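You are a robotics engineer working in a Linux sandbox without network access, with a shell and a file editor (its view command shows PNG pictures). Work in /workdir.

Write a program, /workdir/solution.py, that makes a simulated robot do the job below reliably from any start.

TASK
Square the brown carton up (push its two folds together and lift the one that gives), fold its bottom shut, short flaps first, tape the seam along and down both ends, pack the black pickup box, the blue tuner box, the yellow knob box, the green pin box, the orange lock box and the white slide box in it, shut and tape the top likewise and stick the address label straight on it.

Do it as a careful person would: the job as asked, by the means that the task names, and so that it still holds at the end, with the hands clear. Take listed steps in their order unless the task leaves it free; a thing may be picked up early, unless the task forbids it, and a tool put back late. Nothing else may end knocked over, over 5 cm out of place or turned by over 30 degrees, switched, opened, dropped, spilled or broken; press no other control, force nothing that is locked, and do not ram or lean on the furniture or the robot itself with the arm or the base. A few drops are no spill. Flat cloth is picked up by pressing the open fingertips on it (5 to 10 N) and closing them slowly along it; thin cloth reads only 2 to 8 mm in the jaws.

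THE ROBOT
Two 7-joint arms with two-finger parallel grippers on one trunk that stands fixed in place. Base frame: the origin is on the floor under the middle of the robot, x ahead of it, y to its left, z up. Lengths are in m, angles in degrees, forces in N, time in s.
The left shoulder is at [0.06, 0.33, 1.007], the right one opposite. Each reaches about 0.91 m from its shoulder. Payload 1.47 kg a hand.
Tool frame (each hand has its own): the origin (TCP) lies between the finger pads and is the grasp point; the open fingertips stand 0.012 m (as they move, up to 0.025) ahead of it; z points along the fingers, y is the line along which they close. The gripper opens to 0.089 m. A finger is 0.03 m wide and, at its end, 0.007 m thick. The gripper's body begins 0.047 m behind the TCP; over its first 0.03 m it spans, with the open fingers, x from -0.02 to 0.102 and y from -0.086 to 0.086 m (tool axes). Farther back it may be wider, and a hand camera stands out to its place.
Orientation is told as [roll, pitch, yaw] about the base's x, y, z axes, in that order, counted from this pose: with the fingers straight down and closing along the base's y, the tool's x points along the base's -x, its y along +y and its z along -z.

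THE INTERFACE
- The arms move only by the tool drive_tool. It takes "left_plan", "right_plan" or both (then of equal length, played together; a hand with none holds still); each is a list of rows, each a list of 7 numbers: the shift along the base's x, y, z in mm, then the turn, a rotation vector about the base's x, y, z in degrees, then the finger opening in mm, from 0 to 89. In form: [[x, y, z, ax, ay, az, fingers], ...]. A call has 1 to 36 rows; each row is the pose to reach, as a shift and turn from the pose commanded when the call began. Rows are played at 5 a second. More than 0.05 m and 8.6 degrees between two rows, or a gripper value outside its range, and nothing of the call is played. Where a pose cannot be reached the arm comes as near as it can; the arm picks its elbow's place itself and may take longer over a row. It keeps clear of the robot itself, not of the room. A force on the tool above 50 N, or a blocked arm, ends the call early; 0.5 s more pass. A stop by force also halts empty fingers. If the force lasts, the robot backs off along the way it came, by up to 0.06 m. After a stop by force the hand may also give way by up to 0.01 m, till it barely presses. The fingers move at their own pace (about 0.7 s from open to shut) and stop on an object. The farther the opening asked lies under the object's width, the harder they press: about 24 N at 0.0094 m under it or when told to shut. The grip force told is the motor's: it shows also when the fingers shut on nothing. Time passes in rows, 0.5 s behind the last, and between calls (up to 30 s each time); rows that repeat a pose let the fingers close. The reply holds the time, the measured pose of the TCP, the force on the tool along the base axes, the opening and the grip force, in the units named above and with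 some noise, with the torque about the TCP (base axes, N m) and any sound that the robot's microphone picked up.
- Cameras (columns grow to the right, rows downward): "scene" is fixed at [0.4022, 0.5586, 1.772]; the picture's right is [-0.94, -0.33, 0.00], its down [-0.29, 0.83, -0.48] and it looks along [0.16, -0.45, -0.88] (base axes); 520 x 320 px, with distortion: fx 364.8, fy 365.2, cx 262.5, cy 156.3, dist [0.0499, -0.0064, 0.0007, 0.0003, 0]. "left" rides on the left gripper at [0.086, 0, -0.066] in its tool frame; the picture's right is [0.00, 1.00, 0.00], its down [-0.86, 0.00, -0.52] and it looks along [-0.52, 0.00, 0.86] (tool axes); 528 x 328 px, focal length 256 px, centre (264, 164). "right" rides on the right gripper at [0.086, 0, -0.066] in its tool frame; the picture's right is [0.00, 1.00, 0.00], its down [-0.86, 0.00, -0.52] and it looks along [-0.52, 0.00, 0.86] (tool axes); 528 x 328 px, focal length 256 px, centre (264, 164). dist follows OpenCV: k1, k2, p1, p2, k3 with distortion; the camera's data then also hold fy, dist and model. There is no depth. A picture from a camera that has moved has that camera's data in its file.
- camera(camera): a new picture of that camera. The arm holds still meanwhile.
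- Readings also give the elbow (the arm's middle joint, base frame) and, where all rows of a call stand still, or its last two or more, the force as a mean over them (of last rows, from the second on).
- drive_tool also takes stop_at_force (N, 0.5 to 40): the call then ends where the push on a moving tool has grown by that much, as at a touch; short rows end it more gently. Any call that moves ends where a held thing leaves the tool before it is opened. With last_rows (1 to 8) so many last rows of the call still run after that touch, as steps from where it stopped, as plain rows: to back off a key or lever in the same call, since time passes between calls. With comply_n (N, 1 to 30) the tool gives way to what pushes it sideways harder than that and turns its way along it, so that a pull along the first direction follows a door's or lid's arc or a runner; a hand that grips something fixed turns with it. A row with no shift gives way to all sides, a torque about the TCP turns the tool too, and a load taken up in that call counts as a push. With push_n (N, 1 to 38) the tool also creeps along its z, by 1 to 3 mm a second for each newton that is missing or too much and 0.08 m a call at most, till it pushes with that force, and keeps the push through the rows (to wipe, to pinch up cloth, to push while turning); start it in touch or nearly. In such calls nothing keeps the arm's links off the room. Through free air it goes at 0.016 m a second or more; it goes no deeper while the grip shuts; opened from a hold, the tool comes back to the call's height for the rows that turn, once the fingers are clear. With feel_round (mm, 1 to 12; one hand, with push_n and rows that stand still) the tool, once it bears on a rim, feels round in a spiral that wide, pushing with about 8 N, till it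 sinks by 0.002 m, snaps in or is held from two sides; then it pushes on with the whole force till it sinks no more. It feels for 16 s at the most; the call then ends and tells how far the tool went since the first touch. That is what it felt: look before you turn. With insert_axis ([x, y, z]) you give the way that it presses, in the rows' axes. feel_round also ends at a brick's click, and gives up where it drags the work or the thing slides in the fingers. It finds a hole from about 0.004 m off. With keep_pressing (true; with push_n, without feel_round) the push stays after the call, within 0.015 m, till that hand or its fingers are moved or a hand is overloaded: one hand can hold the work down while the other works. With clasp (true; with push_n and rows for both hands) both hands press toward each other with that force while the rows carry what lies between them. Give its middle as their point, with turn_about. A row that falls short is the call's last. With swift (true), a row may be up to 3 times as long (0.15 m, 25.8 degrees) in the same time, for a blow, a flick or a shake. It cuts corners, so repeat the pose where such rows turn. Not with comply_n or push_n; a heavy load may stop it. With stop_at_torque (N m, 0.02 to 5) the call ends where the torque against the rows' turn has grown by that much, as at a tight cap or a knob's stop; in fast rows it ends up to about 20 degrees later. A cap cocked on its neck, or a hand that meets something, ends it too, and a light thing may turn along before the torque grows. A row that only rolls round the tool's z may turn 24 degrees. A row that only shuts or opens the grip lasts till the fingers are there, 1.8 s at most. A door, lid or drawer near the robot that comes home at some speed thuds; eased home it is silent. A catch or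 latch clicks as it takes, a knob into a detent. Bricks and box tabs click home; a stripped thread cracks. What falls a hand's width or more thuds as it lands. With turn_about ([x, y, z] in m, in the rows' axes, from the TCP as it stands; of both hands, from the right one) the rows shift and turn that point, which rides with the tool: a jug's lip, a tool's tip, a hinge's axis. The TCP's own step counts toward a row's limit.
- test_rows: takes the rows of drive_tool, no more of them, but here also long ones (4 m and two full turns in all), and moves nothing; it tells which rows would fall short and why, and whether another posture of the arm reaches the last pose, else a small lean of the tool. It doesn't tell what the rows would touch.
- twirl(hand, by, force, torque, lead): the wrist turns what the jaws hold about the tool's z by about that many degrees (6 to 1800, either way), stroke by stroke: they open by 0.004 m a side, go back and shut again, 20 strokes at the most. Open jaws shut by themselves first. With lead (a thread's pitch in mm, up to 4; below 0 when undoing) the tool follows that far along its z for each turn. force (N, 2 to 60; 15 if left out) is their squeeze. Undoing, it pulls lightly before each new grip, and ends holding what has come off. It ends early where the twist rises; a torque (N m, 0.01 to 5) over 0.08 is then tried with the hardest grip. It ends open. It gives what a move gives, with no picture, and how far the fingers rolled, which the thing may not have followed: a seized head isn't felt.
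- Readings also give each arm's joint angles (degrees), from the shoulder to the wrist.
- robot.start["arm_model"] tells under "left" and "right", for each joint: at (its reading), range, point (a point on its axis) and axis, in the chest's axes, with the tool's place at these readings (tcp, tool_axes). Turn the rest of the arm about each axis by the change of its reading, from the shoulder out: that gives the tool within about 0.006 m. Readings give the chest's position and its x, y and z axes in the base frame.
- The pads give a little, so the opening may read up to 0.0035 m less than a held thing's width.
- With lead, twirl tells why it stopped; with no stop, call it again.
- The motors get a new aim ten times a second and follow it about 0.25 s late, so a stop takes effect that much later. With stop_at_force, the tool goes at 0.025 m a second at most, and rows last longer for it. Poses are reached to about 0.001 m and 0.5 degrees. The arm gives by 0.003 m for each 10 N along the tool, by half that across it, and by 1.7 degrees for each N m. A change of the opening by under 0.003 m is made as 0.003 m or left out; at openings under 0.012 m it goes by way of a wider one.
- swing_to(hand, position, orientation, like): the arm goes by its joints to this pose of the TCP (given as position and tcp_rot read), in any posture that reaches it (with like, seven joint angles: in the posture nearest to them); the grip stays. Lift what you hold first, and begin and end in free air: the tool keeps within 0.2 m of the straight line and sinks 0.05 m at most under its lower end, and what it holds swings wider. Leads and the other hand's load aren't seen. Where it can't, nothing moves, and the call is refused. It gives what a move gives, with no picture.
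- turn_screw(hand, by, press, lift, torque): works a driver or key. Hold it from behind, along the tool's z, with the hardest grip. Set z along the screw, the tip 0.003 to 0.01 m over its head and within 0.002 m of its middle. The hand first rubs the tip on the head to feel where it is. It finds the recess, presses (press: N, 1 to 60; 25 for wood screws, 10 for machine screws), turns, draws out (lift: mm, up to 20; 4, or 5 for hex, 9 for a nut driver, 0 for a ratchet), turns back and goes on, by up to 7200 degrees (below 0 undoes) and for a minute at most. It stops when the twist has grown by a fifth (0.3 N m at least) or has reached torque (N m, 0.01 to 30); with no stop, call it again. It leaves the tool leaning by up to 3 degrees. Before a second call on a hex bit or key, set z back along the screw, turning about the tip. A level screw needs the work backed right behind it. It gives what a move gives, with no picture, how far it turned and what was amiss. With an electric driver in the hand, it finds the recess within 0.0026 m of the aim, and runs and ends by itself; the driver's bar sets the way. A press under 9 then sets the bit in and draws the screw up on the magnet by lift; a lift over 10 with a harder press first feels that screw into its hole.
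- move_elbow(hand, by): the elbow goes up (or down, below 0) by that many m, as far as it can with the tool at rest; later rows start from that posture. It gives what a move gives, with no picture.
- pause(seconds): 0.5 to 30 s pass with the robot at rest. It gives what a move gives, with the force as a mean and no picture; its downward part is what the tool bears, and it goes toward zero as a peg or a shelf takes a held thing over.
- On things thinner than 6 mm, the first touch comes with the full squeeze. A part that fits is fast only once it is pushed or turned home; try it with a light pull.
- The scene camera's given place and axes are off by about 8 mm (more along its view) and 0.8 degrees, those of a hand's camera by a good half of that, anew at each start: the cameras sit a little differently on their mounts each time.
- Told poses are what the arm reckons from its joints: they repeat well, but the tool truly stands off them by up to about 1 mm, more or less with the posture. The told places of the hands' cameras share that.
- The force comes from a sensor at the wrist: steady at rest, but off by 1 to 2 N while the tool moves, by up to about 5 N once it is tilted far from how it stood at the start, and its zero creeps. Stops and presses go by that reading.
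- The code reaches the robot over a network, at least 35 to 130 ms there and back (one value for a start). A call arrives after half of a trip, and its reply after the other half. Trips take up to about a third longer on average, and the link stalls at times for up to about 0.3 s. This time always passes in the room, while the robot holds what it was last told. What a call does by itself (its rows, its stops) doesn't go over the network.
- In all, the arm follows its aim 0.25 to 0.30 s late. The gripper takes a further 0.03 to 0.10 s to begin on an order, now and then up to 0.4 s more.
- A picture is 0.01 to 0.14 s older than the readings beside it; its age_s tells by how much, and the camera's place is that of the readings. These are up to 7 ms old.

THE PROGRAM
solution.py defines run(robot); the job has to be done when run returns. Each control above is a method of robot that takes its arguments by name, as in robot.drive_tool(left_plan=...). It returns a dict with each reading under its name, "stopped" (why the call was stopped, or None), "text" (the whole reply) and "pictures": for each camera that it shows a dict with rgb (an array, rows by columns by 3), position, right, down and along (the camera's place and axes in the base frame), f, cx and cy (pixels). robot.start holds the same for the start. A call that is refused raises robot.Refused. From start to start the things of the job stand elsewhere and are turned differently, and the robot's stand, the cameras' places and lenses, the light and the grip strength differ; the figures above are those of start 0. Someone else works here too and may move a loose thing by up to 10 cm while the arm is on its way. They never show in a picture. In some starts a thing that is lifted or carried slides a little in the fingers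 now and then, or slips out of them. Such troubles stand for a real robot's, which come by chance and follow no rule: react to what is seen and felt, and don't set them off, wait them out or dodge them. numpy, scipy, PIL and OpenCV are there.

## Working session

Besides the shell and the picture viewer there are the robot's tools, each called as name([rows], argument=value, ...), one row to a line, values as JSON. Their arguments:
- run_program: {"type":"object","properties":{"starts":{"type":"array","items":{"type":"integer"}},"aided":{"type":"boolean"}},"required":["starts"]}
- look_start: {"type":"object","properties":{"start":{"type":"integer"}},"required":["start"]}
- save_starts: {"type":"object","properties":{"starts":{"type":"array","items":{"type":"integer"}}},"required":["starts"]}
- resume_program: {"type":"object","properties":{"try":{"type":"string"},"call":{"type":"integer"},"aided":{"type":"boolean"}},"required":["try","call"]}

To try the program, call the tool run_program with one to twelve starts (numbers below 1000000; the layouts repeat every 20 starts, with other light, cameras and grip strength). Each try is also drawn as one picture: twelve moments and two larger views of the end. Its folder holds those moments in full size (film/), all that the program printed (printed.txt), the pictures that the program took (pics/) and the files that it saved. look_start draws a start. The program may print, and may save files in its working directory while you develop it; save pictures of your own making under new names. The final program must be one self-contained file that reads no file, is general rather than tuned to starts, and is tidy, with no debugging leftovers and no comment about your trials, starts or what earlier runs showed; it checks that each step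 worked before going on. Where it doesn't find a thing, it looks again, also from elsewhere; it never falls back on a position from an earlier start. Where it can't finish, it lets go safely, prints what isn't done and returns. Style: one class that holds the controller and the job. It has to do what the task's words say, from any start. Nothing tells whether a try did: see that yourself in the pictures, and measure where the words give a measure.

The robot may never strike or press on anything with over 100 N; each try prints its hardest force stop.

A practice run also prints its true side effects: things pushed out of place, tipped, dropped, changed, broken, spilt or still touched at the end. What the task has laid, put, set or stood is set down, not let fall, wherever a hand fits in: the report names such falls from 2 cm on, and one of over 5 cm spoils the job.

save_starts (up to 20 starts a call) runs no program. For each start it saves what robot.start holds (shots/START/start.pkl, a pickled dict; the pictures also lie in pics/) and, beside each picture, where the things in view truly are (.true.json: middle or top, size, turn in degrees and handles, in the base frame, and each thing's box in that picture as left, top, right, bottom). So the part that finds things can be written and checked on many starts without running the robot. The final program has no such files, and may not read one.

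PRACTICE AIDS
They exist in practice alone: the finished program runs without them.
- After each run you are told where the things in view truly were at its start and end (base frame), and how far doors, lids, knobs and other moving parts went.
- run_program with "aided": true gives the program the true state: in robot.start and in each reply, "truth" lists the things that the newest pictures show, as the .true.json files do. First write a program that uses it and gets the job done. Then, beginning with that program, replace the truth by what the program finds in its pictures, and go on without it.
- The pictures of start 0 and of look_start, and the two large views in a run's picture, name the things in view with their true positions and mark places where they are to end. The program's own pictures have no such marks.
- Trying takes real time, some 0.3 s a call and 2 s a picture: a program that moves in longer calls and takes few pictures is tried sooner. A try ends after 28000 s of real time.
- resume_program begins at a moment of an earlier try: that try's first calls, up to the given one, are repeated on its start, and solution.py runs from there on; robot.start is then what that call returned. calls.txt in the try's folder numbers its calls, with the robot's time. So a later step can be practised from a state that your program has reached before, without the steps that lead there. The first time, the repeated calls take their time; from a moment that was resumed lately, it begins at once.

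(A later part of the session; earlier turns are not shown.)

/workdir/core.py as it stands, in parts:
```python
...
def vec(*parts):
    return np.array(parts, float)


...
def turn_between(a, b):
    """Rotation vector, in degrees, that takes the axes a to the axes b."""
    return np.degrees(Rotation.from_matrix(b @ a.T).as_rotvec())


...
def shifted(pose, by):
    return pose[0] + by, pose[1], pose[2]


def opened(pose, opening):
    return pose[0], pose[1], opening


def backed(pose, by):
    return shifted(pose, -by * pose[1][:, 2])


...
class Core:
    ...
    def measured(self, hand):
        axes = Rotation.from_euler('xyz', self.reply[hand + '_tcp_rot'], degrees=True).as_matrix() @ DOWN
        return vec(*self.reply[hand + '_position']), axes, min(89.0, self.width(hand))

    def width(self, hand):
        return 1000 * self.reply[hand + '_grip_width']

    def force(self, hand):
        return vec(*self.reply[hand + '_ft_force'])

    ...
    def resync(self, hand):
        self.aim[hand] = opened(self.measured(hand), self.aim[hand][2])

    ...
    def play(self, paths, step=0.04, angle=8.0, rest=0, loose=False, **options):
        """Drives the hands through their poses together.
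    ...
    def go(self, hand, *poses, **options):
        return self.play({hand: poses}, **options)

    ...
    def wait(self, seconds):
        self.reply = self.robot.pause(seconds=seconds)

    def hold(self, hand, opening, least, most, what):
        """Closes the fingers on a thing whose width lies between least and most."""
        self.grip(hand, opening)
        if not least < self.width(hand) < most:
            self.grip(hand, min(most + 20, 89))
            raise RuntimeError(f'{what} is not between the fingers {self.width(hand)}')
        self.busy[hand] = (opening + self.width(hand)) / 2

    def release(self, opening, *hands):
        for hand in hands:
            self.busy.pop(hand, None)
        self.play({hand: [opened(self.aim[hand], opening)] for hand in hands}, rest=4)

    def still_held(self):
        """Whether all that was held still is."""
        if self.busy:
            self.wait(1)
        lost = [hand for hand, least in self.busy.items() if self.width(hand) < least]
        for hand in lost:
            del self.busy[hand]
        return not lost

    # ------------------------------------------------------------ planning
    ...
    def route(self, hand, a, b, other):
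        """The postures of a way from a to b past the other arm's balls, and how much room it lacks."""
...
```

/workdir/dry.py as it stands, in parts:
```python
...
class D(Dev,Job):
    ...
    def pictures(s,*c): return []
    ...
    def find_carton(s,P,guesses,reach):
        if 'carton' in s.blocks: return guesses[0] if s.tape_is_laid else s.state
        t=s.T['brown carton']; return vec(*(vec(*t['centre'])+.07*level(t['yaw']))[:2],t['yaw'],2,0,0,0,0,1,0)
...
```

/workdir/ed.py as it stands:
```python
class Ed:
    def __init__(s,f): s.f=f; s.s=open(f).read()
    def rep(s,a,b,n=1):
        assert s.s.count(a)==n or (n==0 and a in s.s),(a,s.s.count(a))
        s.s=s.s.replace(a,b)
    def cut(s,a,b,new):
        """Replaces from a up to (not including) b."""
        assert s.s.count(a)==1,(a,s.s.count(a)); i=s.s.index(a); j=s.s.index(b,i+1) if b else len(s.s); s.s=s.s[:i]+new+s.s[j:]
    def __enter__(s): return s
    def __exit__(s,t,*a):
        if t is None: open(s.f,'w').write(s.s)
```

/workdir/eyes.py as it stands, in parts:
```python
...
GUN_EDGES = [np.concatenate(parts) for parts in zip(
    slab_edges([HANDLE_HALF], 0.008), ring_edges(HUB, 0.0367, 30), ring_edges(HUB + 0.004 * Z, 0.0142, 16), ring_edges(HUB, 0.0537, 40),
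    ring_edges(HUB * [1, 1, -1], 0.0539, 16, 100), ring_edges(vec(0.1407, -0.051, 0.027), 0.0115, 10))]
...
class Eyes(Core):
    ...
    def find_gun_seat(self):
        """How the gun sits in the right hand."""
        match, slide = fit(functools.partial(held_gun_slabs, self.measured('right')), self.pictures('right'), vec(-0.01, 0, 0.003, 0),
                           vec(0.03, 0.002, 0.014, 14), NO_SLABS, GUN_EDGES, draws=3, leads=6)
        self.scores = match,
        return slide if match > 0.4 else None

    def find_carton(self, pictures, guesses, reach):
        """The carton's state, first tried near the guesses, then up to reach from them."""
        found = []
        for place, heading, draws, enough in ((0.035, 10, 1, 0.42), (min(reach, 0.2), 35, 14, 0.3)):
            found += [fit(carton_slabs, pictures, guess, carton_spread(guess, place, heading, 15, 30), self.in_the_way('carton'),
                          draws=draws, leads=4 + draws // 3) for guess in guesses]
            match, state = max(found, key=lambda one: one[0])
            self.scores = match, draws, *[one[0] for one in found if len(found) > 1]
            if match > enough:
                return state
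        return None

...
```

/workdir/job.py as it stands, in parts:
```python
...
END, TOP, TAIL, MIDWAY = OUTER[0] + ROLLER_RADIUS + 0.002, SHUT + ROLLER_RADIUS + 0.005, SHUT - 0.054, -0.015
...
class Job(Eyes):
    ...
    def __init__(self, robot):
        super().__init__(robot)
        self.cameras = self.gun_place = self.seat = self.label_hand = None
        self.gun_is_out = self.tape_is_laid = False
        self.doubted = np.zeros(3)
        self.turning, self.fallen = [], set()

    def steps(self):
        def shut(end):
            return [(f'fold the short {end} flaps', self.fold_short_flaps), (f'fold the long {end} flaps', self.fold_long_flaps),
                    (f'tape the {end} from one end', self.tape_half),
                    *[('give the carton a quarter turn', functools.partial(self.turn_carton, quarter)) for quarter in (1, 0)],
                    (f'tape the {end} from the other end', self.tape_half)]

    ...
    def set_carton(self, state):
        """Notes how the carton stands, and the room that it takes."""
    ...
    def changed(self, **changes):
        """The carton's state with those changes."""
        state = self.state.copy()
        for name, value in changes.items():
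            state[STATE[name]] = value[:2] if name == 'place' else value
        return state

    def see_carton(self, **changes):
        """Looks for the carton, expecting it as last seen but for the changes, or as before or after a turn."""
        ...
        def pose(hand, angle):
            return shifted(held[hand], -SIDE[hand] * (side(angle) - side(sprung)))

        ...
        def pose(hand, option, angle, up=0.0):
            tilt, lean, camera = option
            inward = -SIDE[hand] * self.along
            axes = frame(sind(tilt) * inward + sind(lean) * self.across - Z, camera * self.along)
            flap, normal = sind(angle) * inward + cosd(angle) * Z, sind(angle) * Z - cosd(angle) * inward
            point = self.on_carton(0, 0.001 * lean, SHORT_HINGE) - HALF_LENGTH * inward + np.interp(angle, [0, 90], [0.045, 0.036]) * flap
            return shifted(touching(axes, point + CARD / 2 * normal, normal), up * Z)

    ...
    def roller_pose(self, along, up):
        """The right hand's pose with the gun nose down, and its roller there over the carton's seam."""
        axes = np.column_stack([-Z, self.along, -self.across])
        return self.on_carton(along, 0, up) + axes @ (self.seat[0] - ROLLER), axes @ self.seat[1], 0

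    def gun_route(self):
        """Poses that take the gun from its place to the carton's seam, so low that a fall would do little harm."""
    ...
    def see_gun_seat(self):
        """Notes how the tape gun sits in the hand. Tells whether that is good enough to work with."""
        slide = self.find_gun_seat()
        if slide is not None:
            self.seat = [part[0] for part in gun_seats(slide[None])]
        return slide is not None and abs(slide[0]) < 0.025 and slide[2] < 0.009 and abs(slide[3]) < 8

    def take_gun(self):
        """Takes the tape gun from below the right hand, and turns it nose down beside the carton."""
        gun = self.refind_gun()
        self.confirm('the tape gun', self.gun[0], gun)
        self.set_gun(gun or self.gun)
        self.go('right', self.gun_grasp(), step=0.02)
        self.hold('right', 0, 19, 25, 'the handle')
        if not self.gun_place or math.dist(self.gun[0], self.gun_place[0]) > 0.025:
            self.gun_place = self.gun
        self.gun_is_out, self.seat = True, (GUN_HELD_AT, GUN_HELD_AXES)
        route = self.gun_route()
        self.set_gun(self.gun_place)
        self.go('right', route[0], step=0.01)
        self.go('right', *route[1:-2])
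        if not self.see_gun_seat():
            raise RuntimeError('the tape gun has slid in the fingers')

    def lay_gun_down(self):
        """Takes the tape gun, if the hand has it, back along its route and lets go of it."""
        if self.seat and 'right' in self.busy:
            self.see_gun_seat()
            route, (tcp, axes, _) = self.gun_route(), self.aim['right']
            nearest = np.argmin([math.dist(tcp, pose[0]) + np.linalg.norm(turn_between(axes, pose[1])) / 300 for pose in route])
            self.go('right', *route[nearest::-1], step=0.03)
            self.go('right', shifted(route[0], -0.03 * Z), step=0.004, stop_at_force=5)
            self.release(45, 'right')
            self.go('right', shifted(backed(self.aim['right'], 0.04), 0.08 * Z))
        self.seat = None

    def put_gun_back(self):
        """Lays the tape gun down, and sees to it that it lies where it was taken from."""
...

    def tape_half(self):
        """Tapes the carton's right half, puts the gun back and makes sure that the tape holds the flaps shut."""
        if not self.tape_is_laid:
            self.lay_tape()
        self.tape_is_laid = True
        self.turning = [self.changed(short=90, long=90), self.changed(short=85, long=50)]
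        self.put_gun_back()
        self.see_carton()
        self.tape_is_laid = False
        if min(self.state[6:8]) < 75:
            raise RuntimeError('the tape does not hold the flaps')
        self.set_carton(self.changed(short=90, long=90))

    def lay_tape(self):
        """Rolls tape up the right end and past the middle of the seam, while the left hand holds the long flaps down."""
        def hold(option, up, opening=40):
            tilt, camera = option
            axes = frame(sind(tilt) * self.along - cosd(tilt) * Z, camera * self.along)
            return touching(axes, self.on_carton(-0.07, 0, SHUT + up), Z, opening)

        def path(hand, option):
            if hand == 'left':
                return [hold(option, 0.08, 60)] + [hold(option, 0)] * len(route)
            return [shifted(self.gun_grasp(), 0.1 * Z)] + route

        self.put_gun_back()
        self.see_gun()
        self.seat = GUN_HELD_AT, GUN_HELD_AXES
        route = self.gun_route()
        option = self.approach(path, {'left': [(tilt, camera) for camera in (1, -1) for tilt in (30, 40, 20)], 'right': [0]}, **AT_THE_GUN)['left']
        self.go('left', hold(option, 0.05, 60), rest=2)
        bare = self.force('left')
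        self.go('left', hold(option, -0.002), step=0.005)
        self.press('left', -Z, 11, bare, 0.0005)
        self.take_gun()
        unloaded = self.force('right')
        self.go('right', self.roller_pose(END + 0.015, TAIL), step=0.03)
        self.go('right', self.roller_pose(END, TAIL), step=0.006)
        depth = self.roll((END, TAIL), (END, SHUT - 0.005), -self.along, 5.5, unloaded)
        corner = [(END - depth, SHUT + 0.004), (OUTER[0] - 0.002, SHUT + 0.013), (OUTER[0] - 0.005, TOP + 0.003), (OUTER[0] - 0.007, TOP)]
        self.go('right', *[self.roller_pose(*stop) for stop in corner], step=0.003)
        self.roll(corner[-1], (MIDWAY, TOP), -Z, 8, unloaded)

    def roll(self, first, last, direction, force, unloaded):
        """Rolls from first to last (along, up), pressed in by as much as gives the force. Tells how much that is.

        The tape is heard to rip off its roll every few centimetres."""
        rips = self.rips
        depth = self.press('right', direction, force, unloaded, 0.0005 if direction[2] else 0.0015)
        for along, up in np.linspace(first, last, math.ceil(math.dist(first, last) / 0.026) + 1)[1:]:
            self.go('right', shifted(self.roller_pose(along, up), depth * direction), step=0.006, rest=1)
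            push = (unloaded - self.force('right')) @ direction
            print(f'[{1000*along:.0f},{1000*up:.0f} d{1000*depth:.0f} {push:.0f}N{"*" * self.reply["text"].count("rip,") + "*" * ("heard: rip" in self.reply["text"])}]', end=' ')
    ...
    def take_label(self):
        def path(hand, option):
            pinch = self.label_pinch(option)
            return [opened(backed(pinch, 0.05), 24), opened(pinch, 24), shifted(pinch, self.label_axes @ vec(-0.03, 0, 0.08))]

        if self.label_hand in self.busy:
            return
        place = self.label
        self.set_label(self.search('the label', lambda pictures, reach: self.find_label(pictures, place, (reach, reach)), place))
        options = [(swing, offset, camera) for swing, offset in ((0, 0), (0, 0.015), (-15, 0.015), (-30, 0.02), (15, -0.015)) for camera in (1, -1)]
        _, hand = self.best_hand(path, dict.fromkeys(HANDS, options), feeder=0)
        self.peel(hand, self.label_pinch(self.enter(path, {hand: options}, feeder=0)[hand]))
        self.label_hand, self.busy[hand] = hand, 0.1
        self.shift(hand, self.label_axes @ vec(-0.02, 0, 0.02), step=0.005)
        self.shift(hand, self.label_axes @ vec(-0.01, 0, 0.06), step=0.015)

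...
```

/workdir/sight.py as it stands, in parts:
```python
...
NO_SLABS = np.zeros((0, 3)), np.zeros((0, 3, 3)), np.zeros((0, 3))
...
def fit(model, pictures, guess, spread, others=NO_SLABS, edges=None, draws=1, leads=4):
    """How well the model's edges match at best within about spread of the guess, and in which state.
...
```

View /workdir/v/a.png

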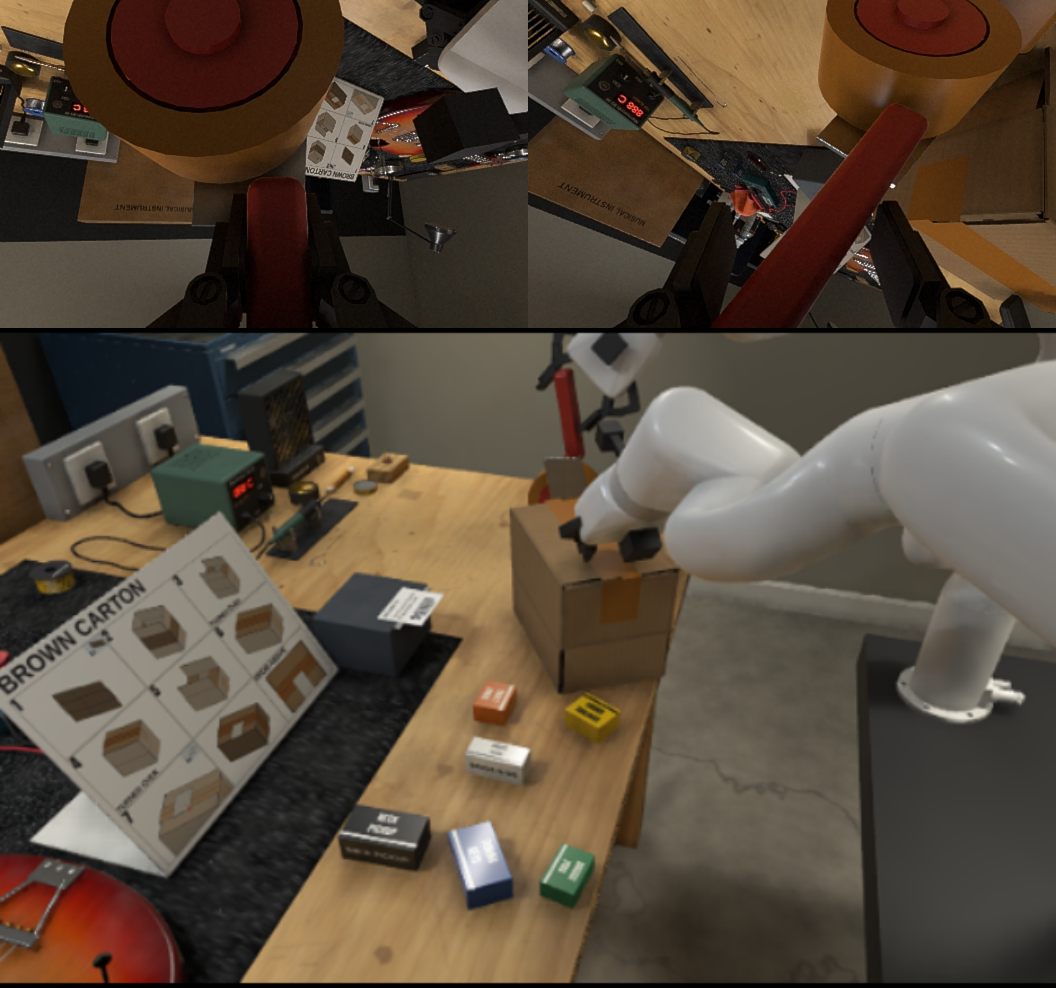

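```bash
cd /workdir && python - <<'EOF'
from ed import Ed
with Ed('core.py') as e:
    e.rep("self.busy[hand] = (opening + self.width(hand)) / 2","self.busy[hand] = (opening + self.width(hand)) / 2, self.width(hand) + 20")
    e.rep('''        """Whether all that was held still is."""
        if self.busy:
            self.wait(1)
        lost = [hand for hand, least in self.busy.items() if self.width(hand) < least]
        for hand in lost:
            del self.busy[hand]
        return not lost
''','''        """Whether all that was held still is. Fingers that have lost their hold are opened."""
        if self.busy:
            self.wait(1)
        lost = [hand for hand, (least, most) in self.busy.items() if not least < self.width(hand) < most]
        for hand in lost:
            self.resync(hand)
            self.release(min(self.width(hand) + 30, 89), hand)
        return not lost
''')
with Ed('eyes.py') as e:
    e.cut("        match, slide = fit(functools.partial(held_gun_slabs","    def find_carton(self",'''        pictures = self.pictures('right')
        for guess in (-0.01, -0.06):
            match, slide = fit(functools.partial(held_gun_slabs, self.measured('right')), pictures, vec(guess, 0, 0.003, 0),
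                               vec(0.03, 0.002, 0.014, 14), NO_SLABS, GUN_EDGES, draws=3, leads=6)
            self.scores = match,
            if match > 0.45:
                return slide
        return None

''')
with Ed('job.py') as e:
    e.rep("self.gun_is_out = self.tape_is_laid = False","self.gun_is_out = False")
    e.rep("""                    (f'tape the {end} from one end', self.tape_half),
""","""                    (f'tape the {end} from one end', self.tape_half), ('put the tape gun back', self.end_taping),
""")
    e.rep("""from the other end', self.tape_half)]""","""from the other end', self.tape_half), ('put the tape gun back', self.end_taping)]""")
    e.cut("    def tape_half(self):","        \"\"\"Rolls tape up","    def tape_half(self):\n")
    e.rep("""        self.roll(corner[-1], (MIDWAY, TOP), -Z, 8, unloaded)
""","""        self.roll(corner[-1], (MIDWAY, TOP), -Z, 8, unloaded)
        self.play({'left': [hold(option, 0.012)], 'right': [self.roller_pose(MIDWAY, TOP + 0.012)]}, step=0.008, rest=3)
        print('   flaps push', (self.force('left') - bare).round(1))
        if (self.force('left') - bare)[2] > 3:
            raise RuntimeError('the tape does not hold the flaps down')
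        self.set_carton(self.changed(short=90, long=90))

    def end_taping(self):
        self.put_gun_back()
        self.see_carton()
""")
    e.rep("""        self.go('right', *route[1:-2])
""","""        self.go('right', *route[1:-2], self.roller_pose(END + 0.02, TAIL))
""")
    e.rep("""        self.go('right', self.roller_pose(END + 0.015, TAIL), step=0.03)
""","""        self.go('right', self.roller_pose(END + 0.012, TAIL), step=0.01)
""")
    e.cut("        if self.seat and 'right' in self.busy:","        self.seat = None\n\n    def put_gun_back",'''        if self.seat and 'right' in self.busy:
            for last, guard in ((-2, {}), (-3, {'stop_at_force': 8}), (0, {})):
                self.see_gun_seat()
                route, (tcp, axes, _) = self.gun_route(), self.aim['right']
                nearest = np.argmin([math.dist(tcp, pose[0]) + np.linalg.norm(turn_between(axes, pose[1])) / 300 for pose in route])
                self.go('right', *route[last:nearest + 1][::-1], step=0.03, **guard)
            self.go('right', shifted(route[0], -0.03 * Z), step=0.004, stop_at_force=5)
            self.release(45, 'right')
            self.go('right', shifted(backed(self.aim['right'], 0.04), 0.08 * Z))
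''')
    e.rep("self.label_hand, self.busy[hand] = hand, 0.1","self.label_hand, self.busy[hand] = hand, (0.1, 5)")
with Ed('dry.py') as e:
    e.rep("return guesses[0] if s.tape_is_laid else s.state","return s.state")
EOF
grep -a -B6 -A12 'a thing slipped' runs/092_start51/log.txt | cut -c1-150 | head -34;  grep -a -B3 -A9 'a thing slipped' runs/092_start53/log.txt | cut -c1-150 | head -20; OMP_NUM_THREADS=1 UNTIL='lay it on its side' python dry.py 0 4 | cut -c1-200
```

```text
#343 t=526  d26 regun [0.82] err [0.8 0.5 0. ] -0.7 at [ 0.686 -0.622] -5
#348 t=537  d27 seat [0.75] [ 0.8 -0.3  3.2 -0.9] w 22.0 err [-1.6 -0.3  2.4]
[123,18 d14 5N*] [123,42 d14 5N*] rips 2
[79,64 d8 8N*] [55,64 d8 8N*] [32,64 d8 8N*] [8,64 d8 8N*] [-15,64 d8 8N*] rips 5
#366 t=562  d28 seat [0.75] [ 0.3 -0.8  2.7 -1. ] w 22.0 err [-1.9 -0.3  2.5]
   stop: stopped in row 31 (right hand): the held thing left the tool; the commanded pose is now the measured one {'right': 11.0} [40.0, 0.0]
   !! a thing slipped out of the fingers q [26.0, 32.0, 31.0, 77.0, -14.0, 45.0, -6.0] [-4.0, 14.0, -23.0, 114.0, 65.0, 27.0, -30.0] gap 190 balls 20,
Could not tape the bottom from the other end: a thing slipped out of the fingers
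#368 t=571 RECOVER
   look: [(25, 50, 0), (25, 50, -90)] cost 1.0 L 0.6 R 0.5 gap 301
#381 t=586 BAD d29 carton [0.54 1.   0.44 0.54] [ 567 -292  -62   91   84   82   55   74    0    0] err [  1   1   0   1  -7  -8 -36 -16] 
   look: [(25, 50, 0)] cost 0.3 L 0.0 R 0.3 gap 439
#386 t=593  d30 gun [0.72] err [ 0.9 -0.5  0. ] 1.1 at [ 0.738 -0.511] -73
   drag_gun: [(0, 1)] cost 0.8 L 0.0 R 0.8 gap 292
   look: [(25, 50, 90)] cost 0.3 L 0.0 R 0.3 gap 346
#404 t=624  d31 gun [0.73] err [2.8 0.8 0. ] -0.4 at [ 0.686 -0.623] -4
   look: [(25, 50, 0), (25, 50, 180)] cost 0.8 L 0.4 R 0.4 gap 244
#411 t=631 BAD d32 carton [0.51 1.   0.42 0.51] [ 567 -292  -62   91   94   82   56   75    0    0] err [  1   1   0   1   3  -7 -34 -15] 
Could not tape the bottom from the other end: the tape does not hold the flaps
#411 t=631 RECOVER
#200 t=309  d12 there True [ 0.61  0.62 -0.91 -1.76 -0.27 -1.08] true off [ 0 -1  0  1  2  0  2 -1]
#206 t=318  d13 regun [0.77] err [-0.7  1.9  0. ] -0.0 at [ 0.56 -0.55] 21
   stop: stopped in row 9 (right hand): the held thing left the tool; the commanded pose is now the measured one {'right': 11.0} [40.099999999999994, 
   !! a thing slipped out of the fingers q [-7.0, 22.0, 64.0, 102.0, -19.0, 39.0, -5.0] [8.0, -8.0, -39.0, 134.0, 56.0, 36.0, -29.0] gap 245 balls 20,
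Could not tape the bottom from one end: a thing slipped out of the fingers
#211 t=328 RECOVER
   look: [(25, 50, 0), (25, 50, 0)] cost 0.9 L 0.5 R 0.4 gap 312
#225 t=344  d14 carton [0.59 1.  ] [ 487 -234  -66   89   86   90   51   54    0    0] err [ 0  0  0  0 -3  2 -2  1] 
   look: [(25, 50, -90)] cost 0.4 L 0.0 R 0.4 gap 415
#231 t=351  d15 gun [0.75] err [1.6 0.4 0. ] 0.2 at [ 0.577 -0.467] -40
   drag_gun: [(0, 1)] cost 0.9 L 0.0 R 0.9 gap 283
   look: [(25, 50, -90)] cost 0.5 L 0.0 R 0.5 gap 416
#248 t=378  d16 gun [0.75] err [0.5 0.7 0. ] -0.0 at [ 0.561 -0.552] 21
   look: [(25, 50, -90)] cost 0.3 L 0.0 R 0.3 gap 416
 0 
 4 
0    room 5 2.0 [20. 40.] 0.003
   flaps push [0. 0. 0.]
   flaps push [0. 0. 0.]
 

4    room 16 2.2 [40.  0.] 0.029
   flaps push [0. 0. 0.]
   flaps push [0. 0. 0.]
 
```

run_program(starts=[41,44,51,53,48,58,45,50], aided=true)

```text
start 41: the program ran to its end; ended at 1207 s after 892 calls; force stops 0; side effects: none; picture: runs/093_start41/film.png
truly, at the start (base frame, m): brown carton middle [0.585, -0.18, 0.852], turned -55.0 degrees; black pickup box middle [0.667, 0.249, 0.866], turned -176.0 degrees; brown carton inside top [0.553, -0.203, 0.923], turned -55.0 degrees; blue tuner box middle [0.564, 0.252, 0.865], turned 126.0 degrees; yellow knob box middle [0.51, 0.008, 0.863], turned -25.0 degrees; green pin box middle [0.479, 0.237, 0.861], turned 81.0 degrees; orange lock box middle [0.631, 0.015, 0.863], turned -90.0 degrees; white slide box middle [0.594, 0.112, 0.865], turned 179.0 degrees; address label middle [0.77, -0.061, 0.932], turned -90.0 degrees; brown carton left bottom flap middle [0.502, -0.195, 0.858], turned to 0.0 degrees (shut 90.0, open 0.0); brown carton front bottom flap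 middle [0.518, -0.226, 0.852], turned to 0.0 degrees (shut 90.0, open 0.0); brown carton left wall middle [0.565, -0.151, 0.858], turned to 2.0 degrees (shut 90.0, open 0.0); brown carton left top flap middle [0.629, -0.107, 0.858], turned to 0.0 degrees (shut 90.0, open 0.0); brown carton back bottom flap middle [0.598, -0.342, 0.861], turned to 0.0 degrees (shut 90.0, open 0.0); brown carton front top flap middle [0.652, -0.134, 0.852], turned to 0.0 degrees (shut 90.0, open 0.0); brown carton back wall middle [0.665, -0.295, 0.861], turned to 178.0 degrees (shut 90.0, open 0.0)
truly, at the end (base frame, m): brown carton middle [0.633, -0.145, 0.966], turned 121.0 degrees; black pickup box middle [0.667, 0.249, 0.866], turned -176.0 degrees; brown carton inside top [0.571, -0.181, 1.006], turned 121.0 degrees; blue tuner box middle [0.564, 0.252, 0.865], turned 126.0 degrees; yellow knob box middle [0.51, 0.008, 0.863], turned -25.0 degrees; green pin box middle [0.479, 0.237, 0.861], turned 81.0 degrees; orange lock box middle [0.631, 0.015, 0.863], turned -90.0 degrees; white slide box middle [0.594, 0.112, 0.865], turned 179.0 degrees; address label middle [0.77, -0.061, 0.932], turned -90.0 degrees; brown carton left bottom flap middle [0.607, -0.239, 1.008], turned to 89.8 degrees (shut 90.0, open 0.0); brown carton back bottom flap middle [0.536, -0.194, 1.012], turned to 90.1 degrees (shut 90.0, open 0.0); brown carton back wall middle [0.506, -0.212, 0.966], turned to 92.8 degrees (shut 90.0, open 0.0); brown carton left wall middle [0.623, -0.271, 0.966], turned to 87.2 degrees (shut 90.0, open 0.0); red tape gun middle [0.631, -0.443, 0.877], turned -76.0 degrees; brown carton right wall middle [0.515, -0.086, 0.966], turned to 87.2 degrees (shut 90.0,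 open 0.0); brown carton front bottom flap middle [0.602, -0.163, 1.012], turned to 90.0 degrees (shut 90.0, open 0.0)
truly, parts that move: brown carton left bottom flap turns from 90 (shut) to 0 (open) degrees: 0 at the start, -0.5 to 148.7 on the way, 89.8 at the end; brown carton front bottom flap turns from 90 (shut) to 0 (open) degrees: 0 at the start, 0 to 90.3 on the way, 90 at the end; brown carton left wall turns from 90 (shut) to 0 (open) degrees: 2 at the start, 2 to 135 on the way, 87.2 at the end; brown carton left top flap turns from 90 (shut) to 0 (open) degrees: 0 at the start, -0.1 to 0.4 on the way, 0.4 at the end; brown carton back bottom flap turns from 90 (shut) to 0 (open) degrees: 0 at the start, -3.4 to 90.4 on the way, 90.1 at the end; brown carton front top flap turns from 90 (shut) to 0 (open) degrees: 0 at the start, -0.1 to 1.2 on the way, 0.8 at the end; brown carton back wall turns from 90 (shut) to 0 (open) degrees: 178 at the start, 45 to 178 on the way, 92.8 at the end; brown carton back top flap turns from 90 (shut) to 0 (open) degrees: 0 at the start, 0 to 0.1 on the way, 0.1 at the end
gave up at clear the hands mishaps 6 call 892 t=1206 real 978 cpu 144

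start 44: the program ran to its end; ended at 1763 s after 1123 calls; force stops 0; side effects: none; picture: runs/093_start44/film.png
truly, at the start (base frame, m): brown carton middle [0.415, -0.218, 0.852], turned -70.0 degrees; black pickup box middle [0.377, 0.11, 0.866], turned 156.0 degrees; brown carton inside top [0.378, -0.232, 0.923], turned -70.0 degrees; blue tuner box middle [0.533, -0.01, 0.865], turned 62.0 degrees; yellow knob box middle [0.433, 0.01, 0.863], turned -52.0 degrees; green pin box middle [0.353, -0.003, 0.861], turned 13.0 degrees; orange lock box middle [0.408, 0.211, 0.863], turned -30.0 degrees; white slide box middle [0.505, 0.215, 0.865], turned 128.0 degrees; address label middle [0.62, -0.111, 0.932], turned -90.0 degrees; brown carton left bottom flap middle [0.33, -0.212, 0.858], turned to 0.0 degrees (shut 90.0, open 0.0); brown carton front bottom flap middle [0.338, -0.247, 0.852], turned to 0.0 degrees (shut 90.0, open 0.0); brown carton left wall middle [0.403, -0.185, 0.858], turned to 2.0 degrees (shut 90.0, open 0.0); brown carton back bottom flap middle [0.387, -0.378, 0.861], turned to 0.0 degrees (shut 90.0, open 0.0); brown carton back wall middle [0.463, -0.35, 0.861], turned to 178.0 degrees (shut 90.0, open 0.0); brown carton left top flap middle [0.475, -0.159, 0.858], turned to 0.0 degrees (shut 90.0, open 0.0); brown carton front top flap middle [0.491, -0.19, 0.852], turned to 0.0 degrees (shut 90.0, open 0.0)
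truly, at the end (base frame, m): brown carton middle [0.635, -0.275, 0.898], turned -81.0 degrees; address label middle [0.539, -0.291, 0.945], turned 9.0 degrees; red tape gun middle [0.494, -0.583, 0.879], turned 3.0 degrees; brown carton back top flap middle [0.529, -0.295, 0.943], turned to 90.1 degrees (shut 90.0, open 0.0); brown carton right top flap middle [0.575, -0.358, 0.939], turned to 89.8 degrees (shut 90.0, open 0.0); brown carton back wall middle [0.493, -0.301, 0.897], turned to 91.3 degrees (shut 90.0, open 0.0); brown carton right wall middle [0.582, -0.393, 0.898], turned to 88.7 degrees (shut 90.0, open 0.0)
truly, parts that move: brown carton left bottom flap turns from 90 (shut) to 0 (open) degrees: 0 at the start, -0.3 to 142.1 on the way, 89.7 at the end; brown carton front bottom flap turns from 90 (shut) to 0 (open) degrees: 0 at the start, 0 to 90.3 on the way, 90 at the end; brown carton left wall turns from 90 (shut) to 0 (open) degrees: 2 at the start, 2 to 135 on the way, 88.7 at the end; brown carton back bottom flap turns from 90 (shut) to 0 (open) degrees: 0 at the start, -2.5 to 90.4 on the way, 90 at the end; brown carton back wall turns from 90 (shut) to 0 (open) degrees: 178 at the start, 45 to 178 on the way, 91.3 at the end; brown carton left top flap turns from 90 (shut) to 0 (open) degrees: 0 at the start, -0.3 to 147.3 on the way, 89.8 at the end; brown carton front top flap turns from 90 (shut) to 0 (open) degrees: 0 at the start, -79.5 to 90.3 on the way, 90.1 at the end; brown carton back top flap turns from 90 (shut) to 0 (open) degrees: 0 at the start, -76.4 to 90.3 on the way, 90.1 at the end
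finished mishaps 2 call 1123 t=1763 real 1384 cpu 127

start 51: the program ran to its end; ended at 922 s after 597 calls; force stops 0; side effects: none; picture: runs/093_start51/film.png
truly, at the start (base frame, m): black pickup box middle [0.533, -0.079, 0.866], turned -76.0 degrees; brown carton inside top [0.571, -0.319, 0.923], turned -73.0 degrees; blue tuner box middle [0.53, 0.041, 0.865], turned 27.0 degrees; yellow knob box middle [0.653, -0.102, 0.863], turned 97.0 degrees; green pin box middle [0.556, 0.145, 0.861], turned -28.0 degrees; orange lock box middle [0.642, 0.131, 0.863], turned -10.0 degrees; white slide box middle [0.684, 0.014, 0.865], turned -92.0 degrees; address label middle [0.77, -0.161, 0.932], turned -90.0 degrees; brown carton left bottom flap middle [0.524, -0.297, 0.858], turned to 0.0 degrees (shut 90.0, open 0.0); brown carton front bottom flap middle [0.531, -0.332, 0.852], turned to 0.0 degrees (shut 90.0, open 0.0); brown carton left wall middle [0.598, -0.274, 0.858], turned to 2.0 degrees (shut 90.0, open 0.0); brown carton back bottom flap middle [0.573, -0.465, 0.861], turned to 0.0 degrees (shut 90.0, open 0.0); brown carton left top flap middle [0.672, -0.251, 0.858], turned to 0.0 degrees (shut 90.0, open 0.0); brown carton right bottom flap middle [0.587, -0.498, 0.854], turned to -0.0 degrees (shut 90.0, open 0.0); brown carton back wall middle [0.65, -0.441, 0.861], turned to 178.0 degrees (shut 90.0, open 0.0); brown carton front top flap middle [0.686, -0.283, 0.852], turned to 0.0 degrees (shut 90.0, open 0.0)
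truly, at the end (base frame, m): brown carton middle [0.568, -0.224, 0.897], turned 112.0 degrees; black pickup box middle [0.531, -0.075, 0.866], turned -74.0 degrees; brown carton inside top [0.635, -0.198, 0.858], turned 112.0 degrees; blue tuner box middle [0.53, 0.041, 0.865], turned 27.0 degrees; yellow knob box middle [0.692, -0.075, 0.863], turned 112.0 degrees; green pin box middle [0.556, 0.145, 0.861], turned -28.0 degrees; orange lock box middle [0.642, 0.131, 0.863], turned -10.0 degrees; white slide box middle [0.684, 0.014, 0.865], turned -92.0 degrees; address label middle [0.77, -0.161, 0.932], turned -90.0 degrees; brown carton front top flap middle [0.543, -0.234, 0.967], turned to -46.8 degrees (shut 90.0, open 0.0)
truly, parts that move: brown carton left bottom flap turns from 90 (shut) to 0 (open) degrees: 0 at the start, 0 to 144.9 on the way, 89.7 at the end; brown carton front bottom flap turns from 90 (shut) to 0 (open) degrees: 0 at the start, 0 to 89.9 on the way, 89.6 at the end; brown carton left wall turns from 90 (shut) to 0 (open) degrees: 2 at the start, 2 to 135 on the way, 87.4 at the end; brown carton back bottom flap turns from 90 (shut) to 0 (open) degrees: 0 at the start, -2.5 to 89.8 on the way, 89.5 at the end; brown carton left top flap turns from 90 (shut) to 0 (open) degrees: 0 at the start, -0.2 to 0 on the way, -0.1 at the end; brown carton right bottom flap turns from 90 (shut) to 0 (open) degrees: -0 at the start, -0 to 158 on the way, 91.5 at the end; brown carton back wall turns from 90 (shut) to 0 (open) degrees: 178 at the start, 45 to 178 on the way, 92.6 at the end; brown carton front top flap turns from 90 (shut) to 0 (open) degrees: 0 at the start, -88.7 to 2 on the way, -46.8 at the end
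gave up at spread its flaps mishaps 7 call 597 t=922 real 802 cpu 104

start 53: the program ran to its end; ended at 2694 s after 1826 calls; force stops 0; side effects: none; picture: runs/093_start53/film.png
truly, at the start (base frame, m): brown carton middle [0.485, -0.227, 0.852], turned -86.0 degrees; black pickup box middle [0.493, -0.022, 0.866], turned -18.0 degrees; brown carton inside top [0.446, -0.23, 0.923], turned -86.0 degrees; blue tuner box middle [0.448, 0.123, 0.865], turned 88.0 degrees; yellow knob box middle [0.587, -0.017, 0.863], turned -55.0 degrees; green pin box middle [0.392, -0.039, 0.861], turned -10.0 degrees; orange lock box middle [0.581, 0.056, 0.863], turned -178.0 degrees; white slide box middle [0.522, 0.17, 0.865], turned 60.0 degrees; address label middle [0.67, -0.111, 0.932], turned -90.0 degrees; brown carton left bottom flap middle [0.406, -0.198, 0.858], turned to 0.0 degrees (shut 90.0, open 0.0); brown carton front bottom flap middle [0.404, -0.233, 0.852], turned to 0.0 degrees (shut 90.0, open 0.0); brown carton left wall middle [0.483, -0.192, 0.858], turned to 2.0 degrees (shut 90.0, open 0.0); brown carton back bottom flap middle [0.414, -0.373, 0.861], turned to 0.0 degrees (shut 90.0, open 0.0); brown carton right bottom flap middle [0.421, -0.407, 0.854], turned to -0.0 degrees (shut 90.0, open 0.0); brown carton back wall middle [0.496, -0.367, 0.861], turned to 178.0 degrees (shut 90.0, open 0.0); brown carton left top flap middle [0.56, -0.187, 0.858], turned to 0.0 degrees (shut 90.0, open 0.0)
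truly, at the end (base frame, m): brown carton middle [0.585, -0.264, 0.897], turned -71.0 degrees; address label middle [0.494, -0.3, 0.947], turned -159.0 degrees; brown carton back top flap middle [0.483, -0.3, 0.945], turned to 87.6 degrees (shut 90.0, open 0.0); brown carton right top flap middle [0.541, -0.355, 0.939], turned to 89.5 degrees (shut 90.0, open 0.0); brown carton back wall middle [0.45, -0.312, 0.897], turned to 90.2 degrees (shut 90.0, open 0.0); brown carton right wall middle [0.553, -0.389, 0.897], turned to 89.8 degrees (shut 90.0, open 0.0); brown carton front top flap middle [0.552, -0.276, 0.945], turned to 87.5 degrees (shut 90.0, open 0.0); brown carton left top flap middle [0.494, -0.221, 0.939], turned to 89.5 degrees (shut 90.0, open 0.0); red tape gun middle [0.562, -0.551, 0.879], turned 20.0 degrees
truly, parts that move: brown carton left bottom flap turns from 90 (shut) to 0 (open) degrees: 0 at the start, 0 to 142.6 on the way, 89.7 at the end; brown carton front bottom flap turns from 90 (shut) to 0 (open) degrees: 0 at the start, 0 to 90.3 on the way, 90 at the end; brown carton left wall turns from 90 (shut) to 0 (open) degrees: 2 at the start, 2 to 135 on the way, 89.8 at the end; brown carton back bottom flap turns from 90 (shut) to 0 (open) degrees: 0 at the start, -2.2 to 90.3 on the way, 90 at the end; brown carton right bottom flap turns from 90 (shut) to 0 (open) degrees: -0 at the start, -0 to 148.8 on the way, 89.7 at the end; brown carton back wall turns from 90 (shut) to 0 (open) degrees: 178 at the start, 45 to 178 on the way, 90.2 at the end; brown carton left top flap turns from 90 (shut) to 0 (open) degrees: 0 at the start, -0.6 to 146.8 on the way, 89.5 at the end; brown carton front top flap turns from 90 (shut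) to 0 (open) degrees: 0 at the start, -81.6 to 87.8 on the way, 87.5 at the end
finished mishaps 5 call 1826 t=2694 real 1993 cpu 144

start 48: the program ran to its end; ended at 1914 s after 1233 calls; force stops 0; side effects: sh label is still touched; picture: runs/093_start48/film.png
truly, at the start (base frame, m): brown carton middle [0.576, -0.131, 0.852], turned -90.0 degrees; black pickup box middle [0.505, 0.079, 0.866], turned -92.0 degrees; brown carton inside top [0.537, -0.131, 0.923], turned -90.0 degrees; blue tuner box middle [0.518, 0.194, 0.865], turned -97.0 degrees; yellow knob box middle [0.589, 0.029, 0.863], turned -43.0 degrees; green pin box middle [0.673, 0.103, 0.861], turned 124.0 degrees; orange lock box middle [0.634, 0.27, 0.863], turned -63.0 degrees; white slide box middle [0.676, 0.19, 0.865], turned 35.0 degrees; address label middle [0.77, -0.011, 0.932], turned -90.0 degrees; brown carton left bottom flap middle [0.499, -0.096, 0.858], turned to 0.0 degrees (shut 90.0, open 0.0); brown carton front bottom flap middle [0.495, -0.131, 0.852], turned to 0.0 degrees (shut 90.0, open 0.0); brown carton back bottom flap middle [0.496, -0.271, 0.861], turned to 0.0 degrees (shut 90.0, open 0.0); brown carton left wall middle [0.576, -0.096, 0.858], turned to 2.0 degrees (shut 90.0, open 0.0); brown carton back wall middle [0.577, -0.271, 0.861], turned to 178.0 degrees (shut 90.0, open 0.0); brown carton left top flap middle [0.653, -0.095, 0.858], turned to 0.0 degrees (shut 90.0, open 0.0)
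truly, at the end (base frame, m): brown carton middle [0.724, -0.088, 0.897], turned -64.0 degrees; address label middle [0.294, 0.527, 1.147], turned 72.0 degrees
truly, parts that move: brown carton left bottom flap turns from 90 (shut) to 0 (open) degrees: 0 at the start, 0 to 141.6 on the way, 89.7 at the end; brown carton front bottom flap turns from 90 (shut) to 0 (open) degrees: 0 at the start, 0 to 90.3 on the way, 90 at the end; brown carton back bottom flap turns from 90 (shut) to 0 (open) degrees: 0 at the start, -2.2 to 90.3 on the way, 90 at the end; brown carton left wall turns from 90 (shut) to 0 (open) degrees: 2 at the start, 2 to 135 on the way, 90.5 at the end; brown carton back wall turns from 90 (shut) to 0 (open) degrees: 178 at the start, 45 to 178 on the way, 89.5 at the end; brown carton left top flap turns from 90 (shut) to 0 (open) degrees: 0 at the start, -0.6 to 145.8 on the way, 89.7 at the end; brown carton front top flap turns from 90 (shut) to 0 (open) degrees: 0 at the start, -77.6 to 90.3 on the way, 89.9 at the end; brown carton back top flap turns from 90 (shut) to 0 (open) degrees: 0 at the start, -75.4 to 90.3 on the way, 90 at the end
gave up at stick the label on mishaps 8 call 1233 t=1914 real 1497 cpu 152

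start 58: the program ran to its end; ended at 987 s after 717 calls; force stops 0; side effects: none; picture: runs/093_start58/film.png
truly, at the start (base frame, m): brown carton middle [0.555, -0.16, 0.852], turned -90.0 degrees; black pickup box middle [0.451, 0.033, 0.866], turned -2.0 degrees; brown carton inside top [0.515, -0.16, 0.923], turned -90.0 degrees; blue tuner box middle [0.466, 0.244, 0.865], turned -69.0 degrees; yellow knob box middle [0.548, 0.03, 0.863], turned -85.0 degrees; green pin box middle [0.641, 0.23, 0.861], turned -107.0 degrees; orange lock box middle [0.551, 0.179, 0.863], turned 129.0 degrees; white slide box middle [0.466, 0.11, 0.865], turned -6.0 degrees; address label middle [0.72, -0.061, 0.932], turned -90.0 degrees; brown carton left bottom flap middle [0.478, -0.125, 0.858], turned to 0.0 degrees (shut 90.0, open 0.0); brown carton front bottom flap middle [0.474, -0.16, 0.852], turned to 0.0 degrees (shut 90.0, open 0.0); brown carton left wall middle [0.555, -0.125, 0.858], turned to 2.0 degrees (shut 90.0, open 0.0); brown carton back bottom flap middle [0.474, -0.3, 0.861], turned to 0.0 degrees (shut 90.0, open 0.0); brown carton back wall middle [0.555, -0.3, 0.861], turned to 178.0 degrees (shut 90.0, open 0.0); brown carton left top flap middle [0.632, -0.125, 0.858], turned to 0.0 degrees (shut 90.0, open 0.0); brown carton front top flap middle [0.636, -0.16, 0.852], turned to 0.0 degrees (shut 90.0, open 0.0)
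truly, at the end (base frame, m): brown carton middle [0.455, -0.213, 0.966], turned -63.0 degrees; black pickup box middle [0.451, 0.033, 0.866], turned -2.0 degrees; brown carton inside top [0.519, -0.181, 1.006], turned -63.0 degrees; blue tuner box middle [0.466, 0.244, 0.865], turned -69.0 degrees; yellow knob box middle [0.548, 0.03, 0.863], turned -85.0 degrees; green pin box middle [0.641, 0.23, 0.861], turned -107.0 degrees; orange lock box middle [0.551, 0.179, 0.863], turned 129.0 degrees; white slide box middle [0.466, 0.11, 0.865], turned -6.0 degrees; address label middle [0.72, -0.061, 0.932], turned -90.0 degrees; brown carton right bottom flap middle [0.551, -0.245, 1.01], turned to 87.9 degrees (shut 90.0, open 0.0); brown carton front bottom flap middle [0.48, -0.2, 1.034], turned to 53.1 degrees (shut 90.0, open 0.0); brown carton right wall middle [0.567, -0.277, 0.966], turned to 89.2 degrees (shut 90.0, open 0.0); red tape gun middle [0.661, -0.422, 0.896], turned -79.0 degrees; brown carton back bottom flap middle [0.558, -0.163, 1.034], turned to 53.1 degrees (shut 90.0, open 0.0); brown carton right top flap middle [0.566, -0.277, 0.889], turned to 1.4 degrees (shut 90.0, open 0.0); brown carton left wall middle [0.472, -0.086, 0.966], turned to 89.2 degrees (shut 90.0, open 0.0)
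truly, parts that move: brown carton left bottom flap turns from 90 (shut) to 0 (open) degrees: 0 at the start, 0 to 144.4 on the way, 87.6 at the end; brown carton front bottom flap turns from 90 (shut) to 0 (open) degrees: 0 at the start, 0 to 90.3 on the way, 53.1 at the end; brown carton left wall turns from 90 (shut) to 0 (open) degrees: 2 at the start, 2 to 135 on the way, 89.2 at the end; brown carton back bottom flap turns from 90 (shut) to 0 (open) degrees: 0 at the start, -1.9 to 90.3 on the way, 53.1 at the end; brown carton back wall turns from 90 (shut) to 0 (open) degrees: 178 at the start, 45 to 178 on the way, 90.8 at the end; brown carton left top flap turns from 90 (shut) to 0 (open) degrees: 0 at the start, -0.2 to 0 on the way, -0.2 at the end; brown carton front top flap turns from 90 (shut) to 0 (open) degrees: 0 at the start, -0.2 to 1.1 on the way, 1.1 at the end; brown carton back top flap turns from 90 (shut) to 0 (open) degrees: 0 at the start, 0 to 0 on the way, 0 at the end
gave up at clear the hands mishaps 6 call 717 t=986 real 794 cpu 121

start 45: the program ran to its end; ended at 1859 s after 1190 calls; force stops 0; side effects: none; picture: runs/093_start45/film.png
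truly, at the start (base frame, m): brown carton middle [0.655, -0.18, 0.852], turned -87.0 degrees; black pickup box middle [0.542, 0.05, 0.866], turned 59.0 degrees; brown carton inside top [0.616, -0.182, 0.923], turned -87.0 degrees; blue tuner box middle [0.637, 0.062, 0.865], turned -174.0 degrees; yellow knob box middle [0.587, 0.297, 0.863], turned -94.0 degrees; green pin box middle [0.573, 0.145, 0.861], turned -95.0 degrees; orange lock box middle [0.731, 0.108, 0.863], turned -165.0 degrees; white slide box middle [0.682, 0.241, 0.865], turned -88.0 degrees; address label middle [0.82, -0.061, 0.932], turned -90.0 degrees; brown carton left bottom flap middle [0.576, -0.149, 0.858], turned to 0.0 degrees (shut 90.0, open 0.0); brown carton front bottom flap middle [0.574, -0.184, 0.852], turned to 0.0 degrees (shut 90.0, open 0.0); brown carton back bottom flap middle [0.582, -0.324, 0.861], turned to 0.0 degrees (shut 90.0, open 0.0); brown carton left wall middle [0.653, -0.145, 0.858], turned to 2.0 degrees (shut 90.0, open 0.0)
truly, at the end (base frame, m): brown carton middle [0.653, -0.215, 0.897], turned -60.0 degrees; address label middle [0.566, -0.267, 0.945], turned 29.0 degrees; brown carton back top flap middle [0.561, -0.272, 0.943], turned to 90.2 degrees (shut 90.0, open 0.0); brown carton back wall middle [0.531, -0.29, 0.897], turned to 91.4 degrees (shut 90.0, open 0.0)
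truly, parts that move: brown carton left bottom flap turns from 90 (shut) to 0 (open) degrees: 0 at the start, -0.2 to 147.2 on the way, 89.7 at the end; brown carton front bottom flap turns from 90 (shut) to 0 (open) degrees: 0 at the start, 0 to 90.4 on the way, 90 at the end; brown carton back bottom flap turns from 90 (shut) to 0 (open) degrees: 0 at the start, -2 to 90.4 on the way, 90 at the end; brown carton left wall turns from 90 (shut) to 0 (open) degrees: 2 at the start, 2 to 135 on the way, 88.6 at the end; brown carton back wall turns from 90 (shut) to 0 (open) degrees: 178 at the start, 45 to 178 on the way, 91.4 at the end; brown carton left top flap turns from 90 (shut) to 0 (open) degrees: 0 at the start, -0.3 to 142 on the way, 89.9 at the end; brown carton front top flap turns from 90 (shut) to 0 (open) degrees: 0 at the start, -78.6 to 90.3 on the way, 90.1 at the end; brown carton back top flap turns from 90 (shut) to 0 (open) degrees: 0 at the start, -75.4 to 90.3 on the way, 90.2 at the end
finished mishaps 1 call 1190 t=1859 real 1433 cpu 139

start 50: the program ran to its end; ended at 2813 s after 1825 calls; force stops 0; side effects: none; picture: runs/093_start50/film.png
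truly, at the start (base frame, m): brown carton middle [0.505, -0.16, 0.852], turned -90.0 degrees; black pickup box middle [0.42, 0.045, 0.866], turned -87.0 degrees; brown carton inside top [0.465, -0.16, 0.923], turned -90.0 degrees; blue tuner box middle [0.408, 0.169, 0.865], turned 92.0 degrees; yellow knob box middle [0.506, 0.078, 0.863], turned 7.0 degrees; green pin box middle [0.492, 0.168, 0.861], turned 23.0 degrees; orange lock box middle [0.572, -0.019, 0.863], turned -79.0 degrees; white slide box middle [0.596, 0.072, 0.865], turned 79.0 degrees; address label middle [0.67, -0.061, 0.932], turned -90.0 degrees; brown carton left bottom flap middle [0.428, -0.125, 0.858], turned to 0.0 degrees (shut 90.0, open 0.0); brown carton front bottom flap middle [0.424, -0.16, 0.852], turned to 0.0 degrees (shut 90.0, open 0.0); brown carton left wall middle [0.505, -0.125, 0.858], turned to 2.0 degrees (shut 90.0, open 0.0); brown carton back bottom flap middle [0.424, -0.3, 0.861], turned to 0.0 degrees (shut 90.0, open 0.0); brown carton back wall middle [0.505, -0.3, 0.861], turned to 178.0 degrees (shut 90.0, open 0.0); brown carton left top flap middle [0.582, -0.125, 0.858], turned to 0.0 degrees (shut 90.0, open 0.0); brown carton front top flap middle [0.586, -0.16, 0.852], turned to 0.0 degrees (shut 90.0, open 0.0)
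truly, at the end (base frame, m): brown carton middle [0.592, -0.219, 0.897], turned -70.0 degrees; address label middle [0.496, -0.256, 0.945], turned 19.0 degrees; brown carton back top flap middle [0.491, -0.256, 0.943], turned to 90.1 degrees (shut 90.0, open 0.0); brown carton right top flap middle [0.548, -0.31, 0.939], turned to 89.8 degrees (shut 90.0, open 0.0); brown carton back wall middle [0.457, -0.268, 0.897], turned to 90.3 degrees (shut 90.0, open 0.0); red tape gun middle [0.549, -0.535, 0.879], turned 4.0 degrees; brown carton right wall middle [0.56, -0.344, 0.897], turned to 89.7 degrees (shut 90.0, open 0.0)
truly, parts that move: brown carton left bottom flap turns from 90 (shut) to 0 (open) degrees: 0 at the start, -0.1 to 142.5 on the way, 89.7 at the end; brown carton front bottom flap turns from 90 (shut) to 0 (open) degrees: 0 at the start, 0 to 90.3 on the way, 90 at the end; brown carton left wall turns from 90 (shut) to 0 (open) degrees: 2 at the start, 2 to 135 on the way, 89.7 at the end; brown carton back bottom flap turns from 90 (shut) to 0 (open) degrees: 0 at the start, -2.1 to 90.3 on the way, 90 at the end; brown carton back wall turns from 90 (shut) to 0 (open) degrees: 178 at the start, 45 to 178 on the way, 90.3 at the end; brown carton left top flap turns from 90 (shut) to 0 (open) degrees: 0 at the start, -0.6 to 145.1 on the way, 89.8 at the end; brown carton front top flap turns from 90 (shut) to 0 (open) degrees: 0 at the start, -80.9 to 90.3 on the way, 90 at the end; brown carton back top flap turns from 90 (shut) to 0 (open) degrees: 0 at the start, -73.4 to 90.3 on the way, 90.1 at the end
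finished mishaps 5 call 1825 t=2813 real 2978 cpu 150
```

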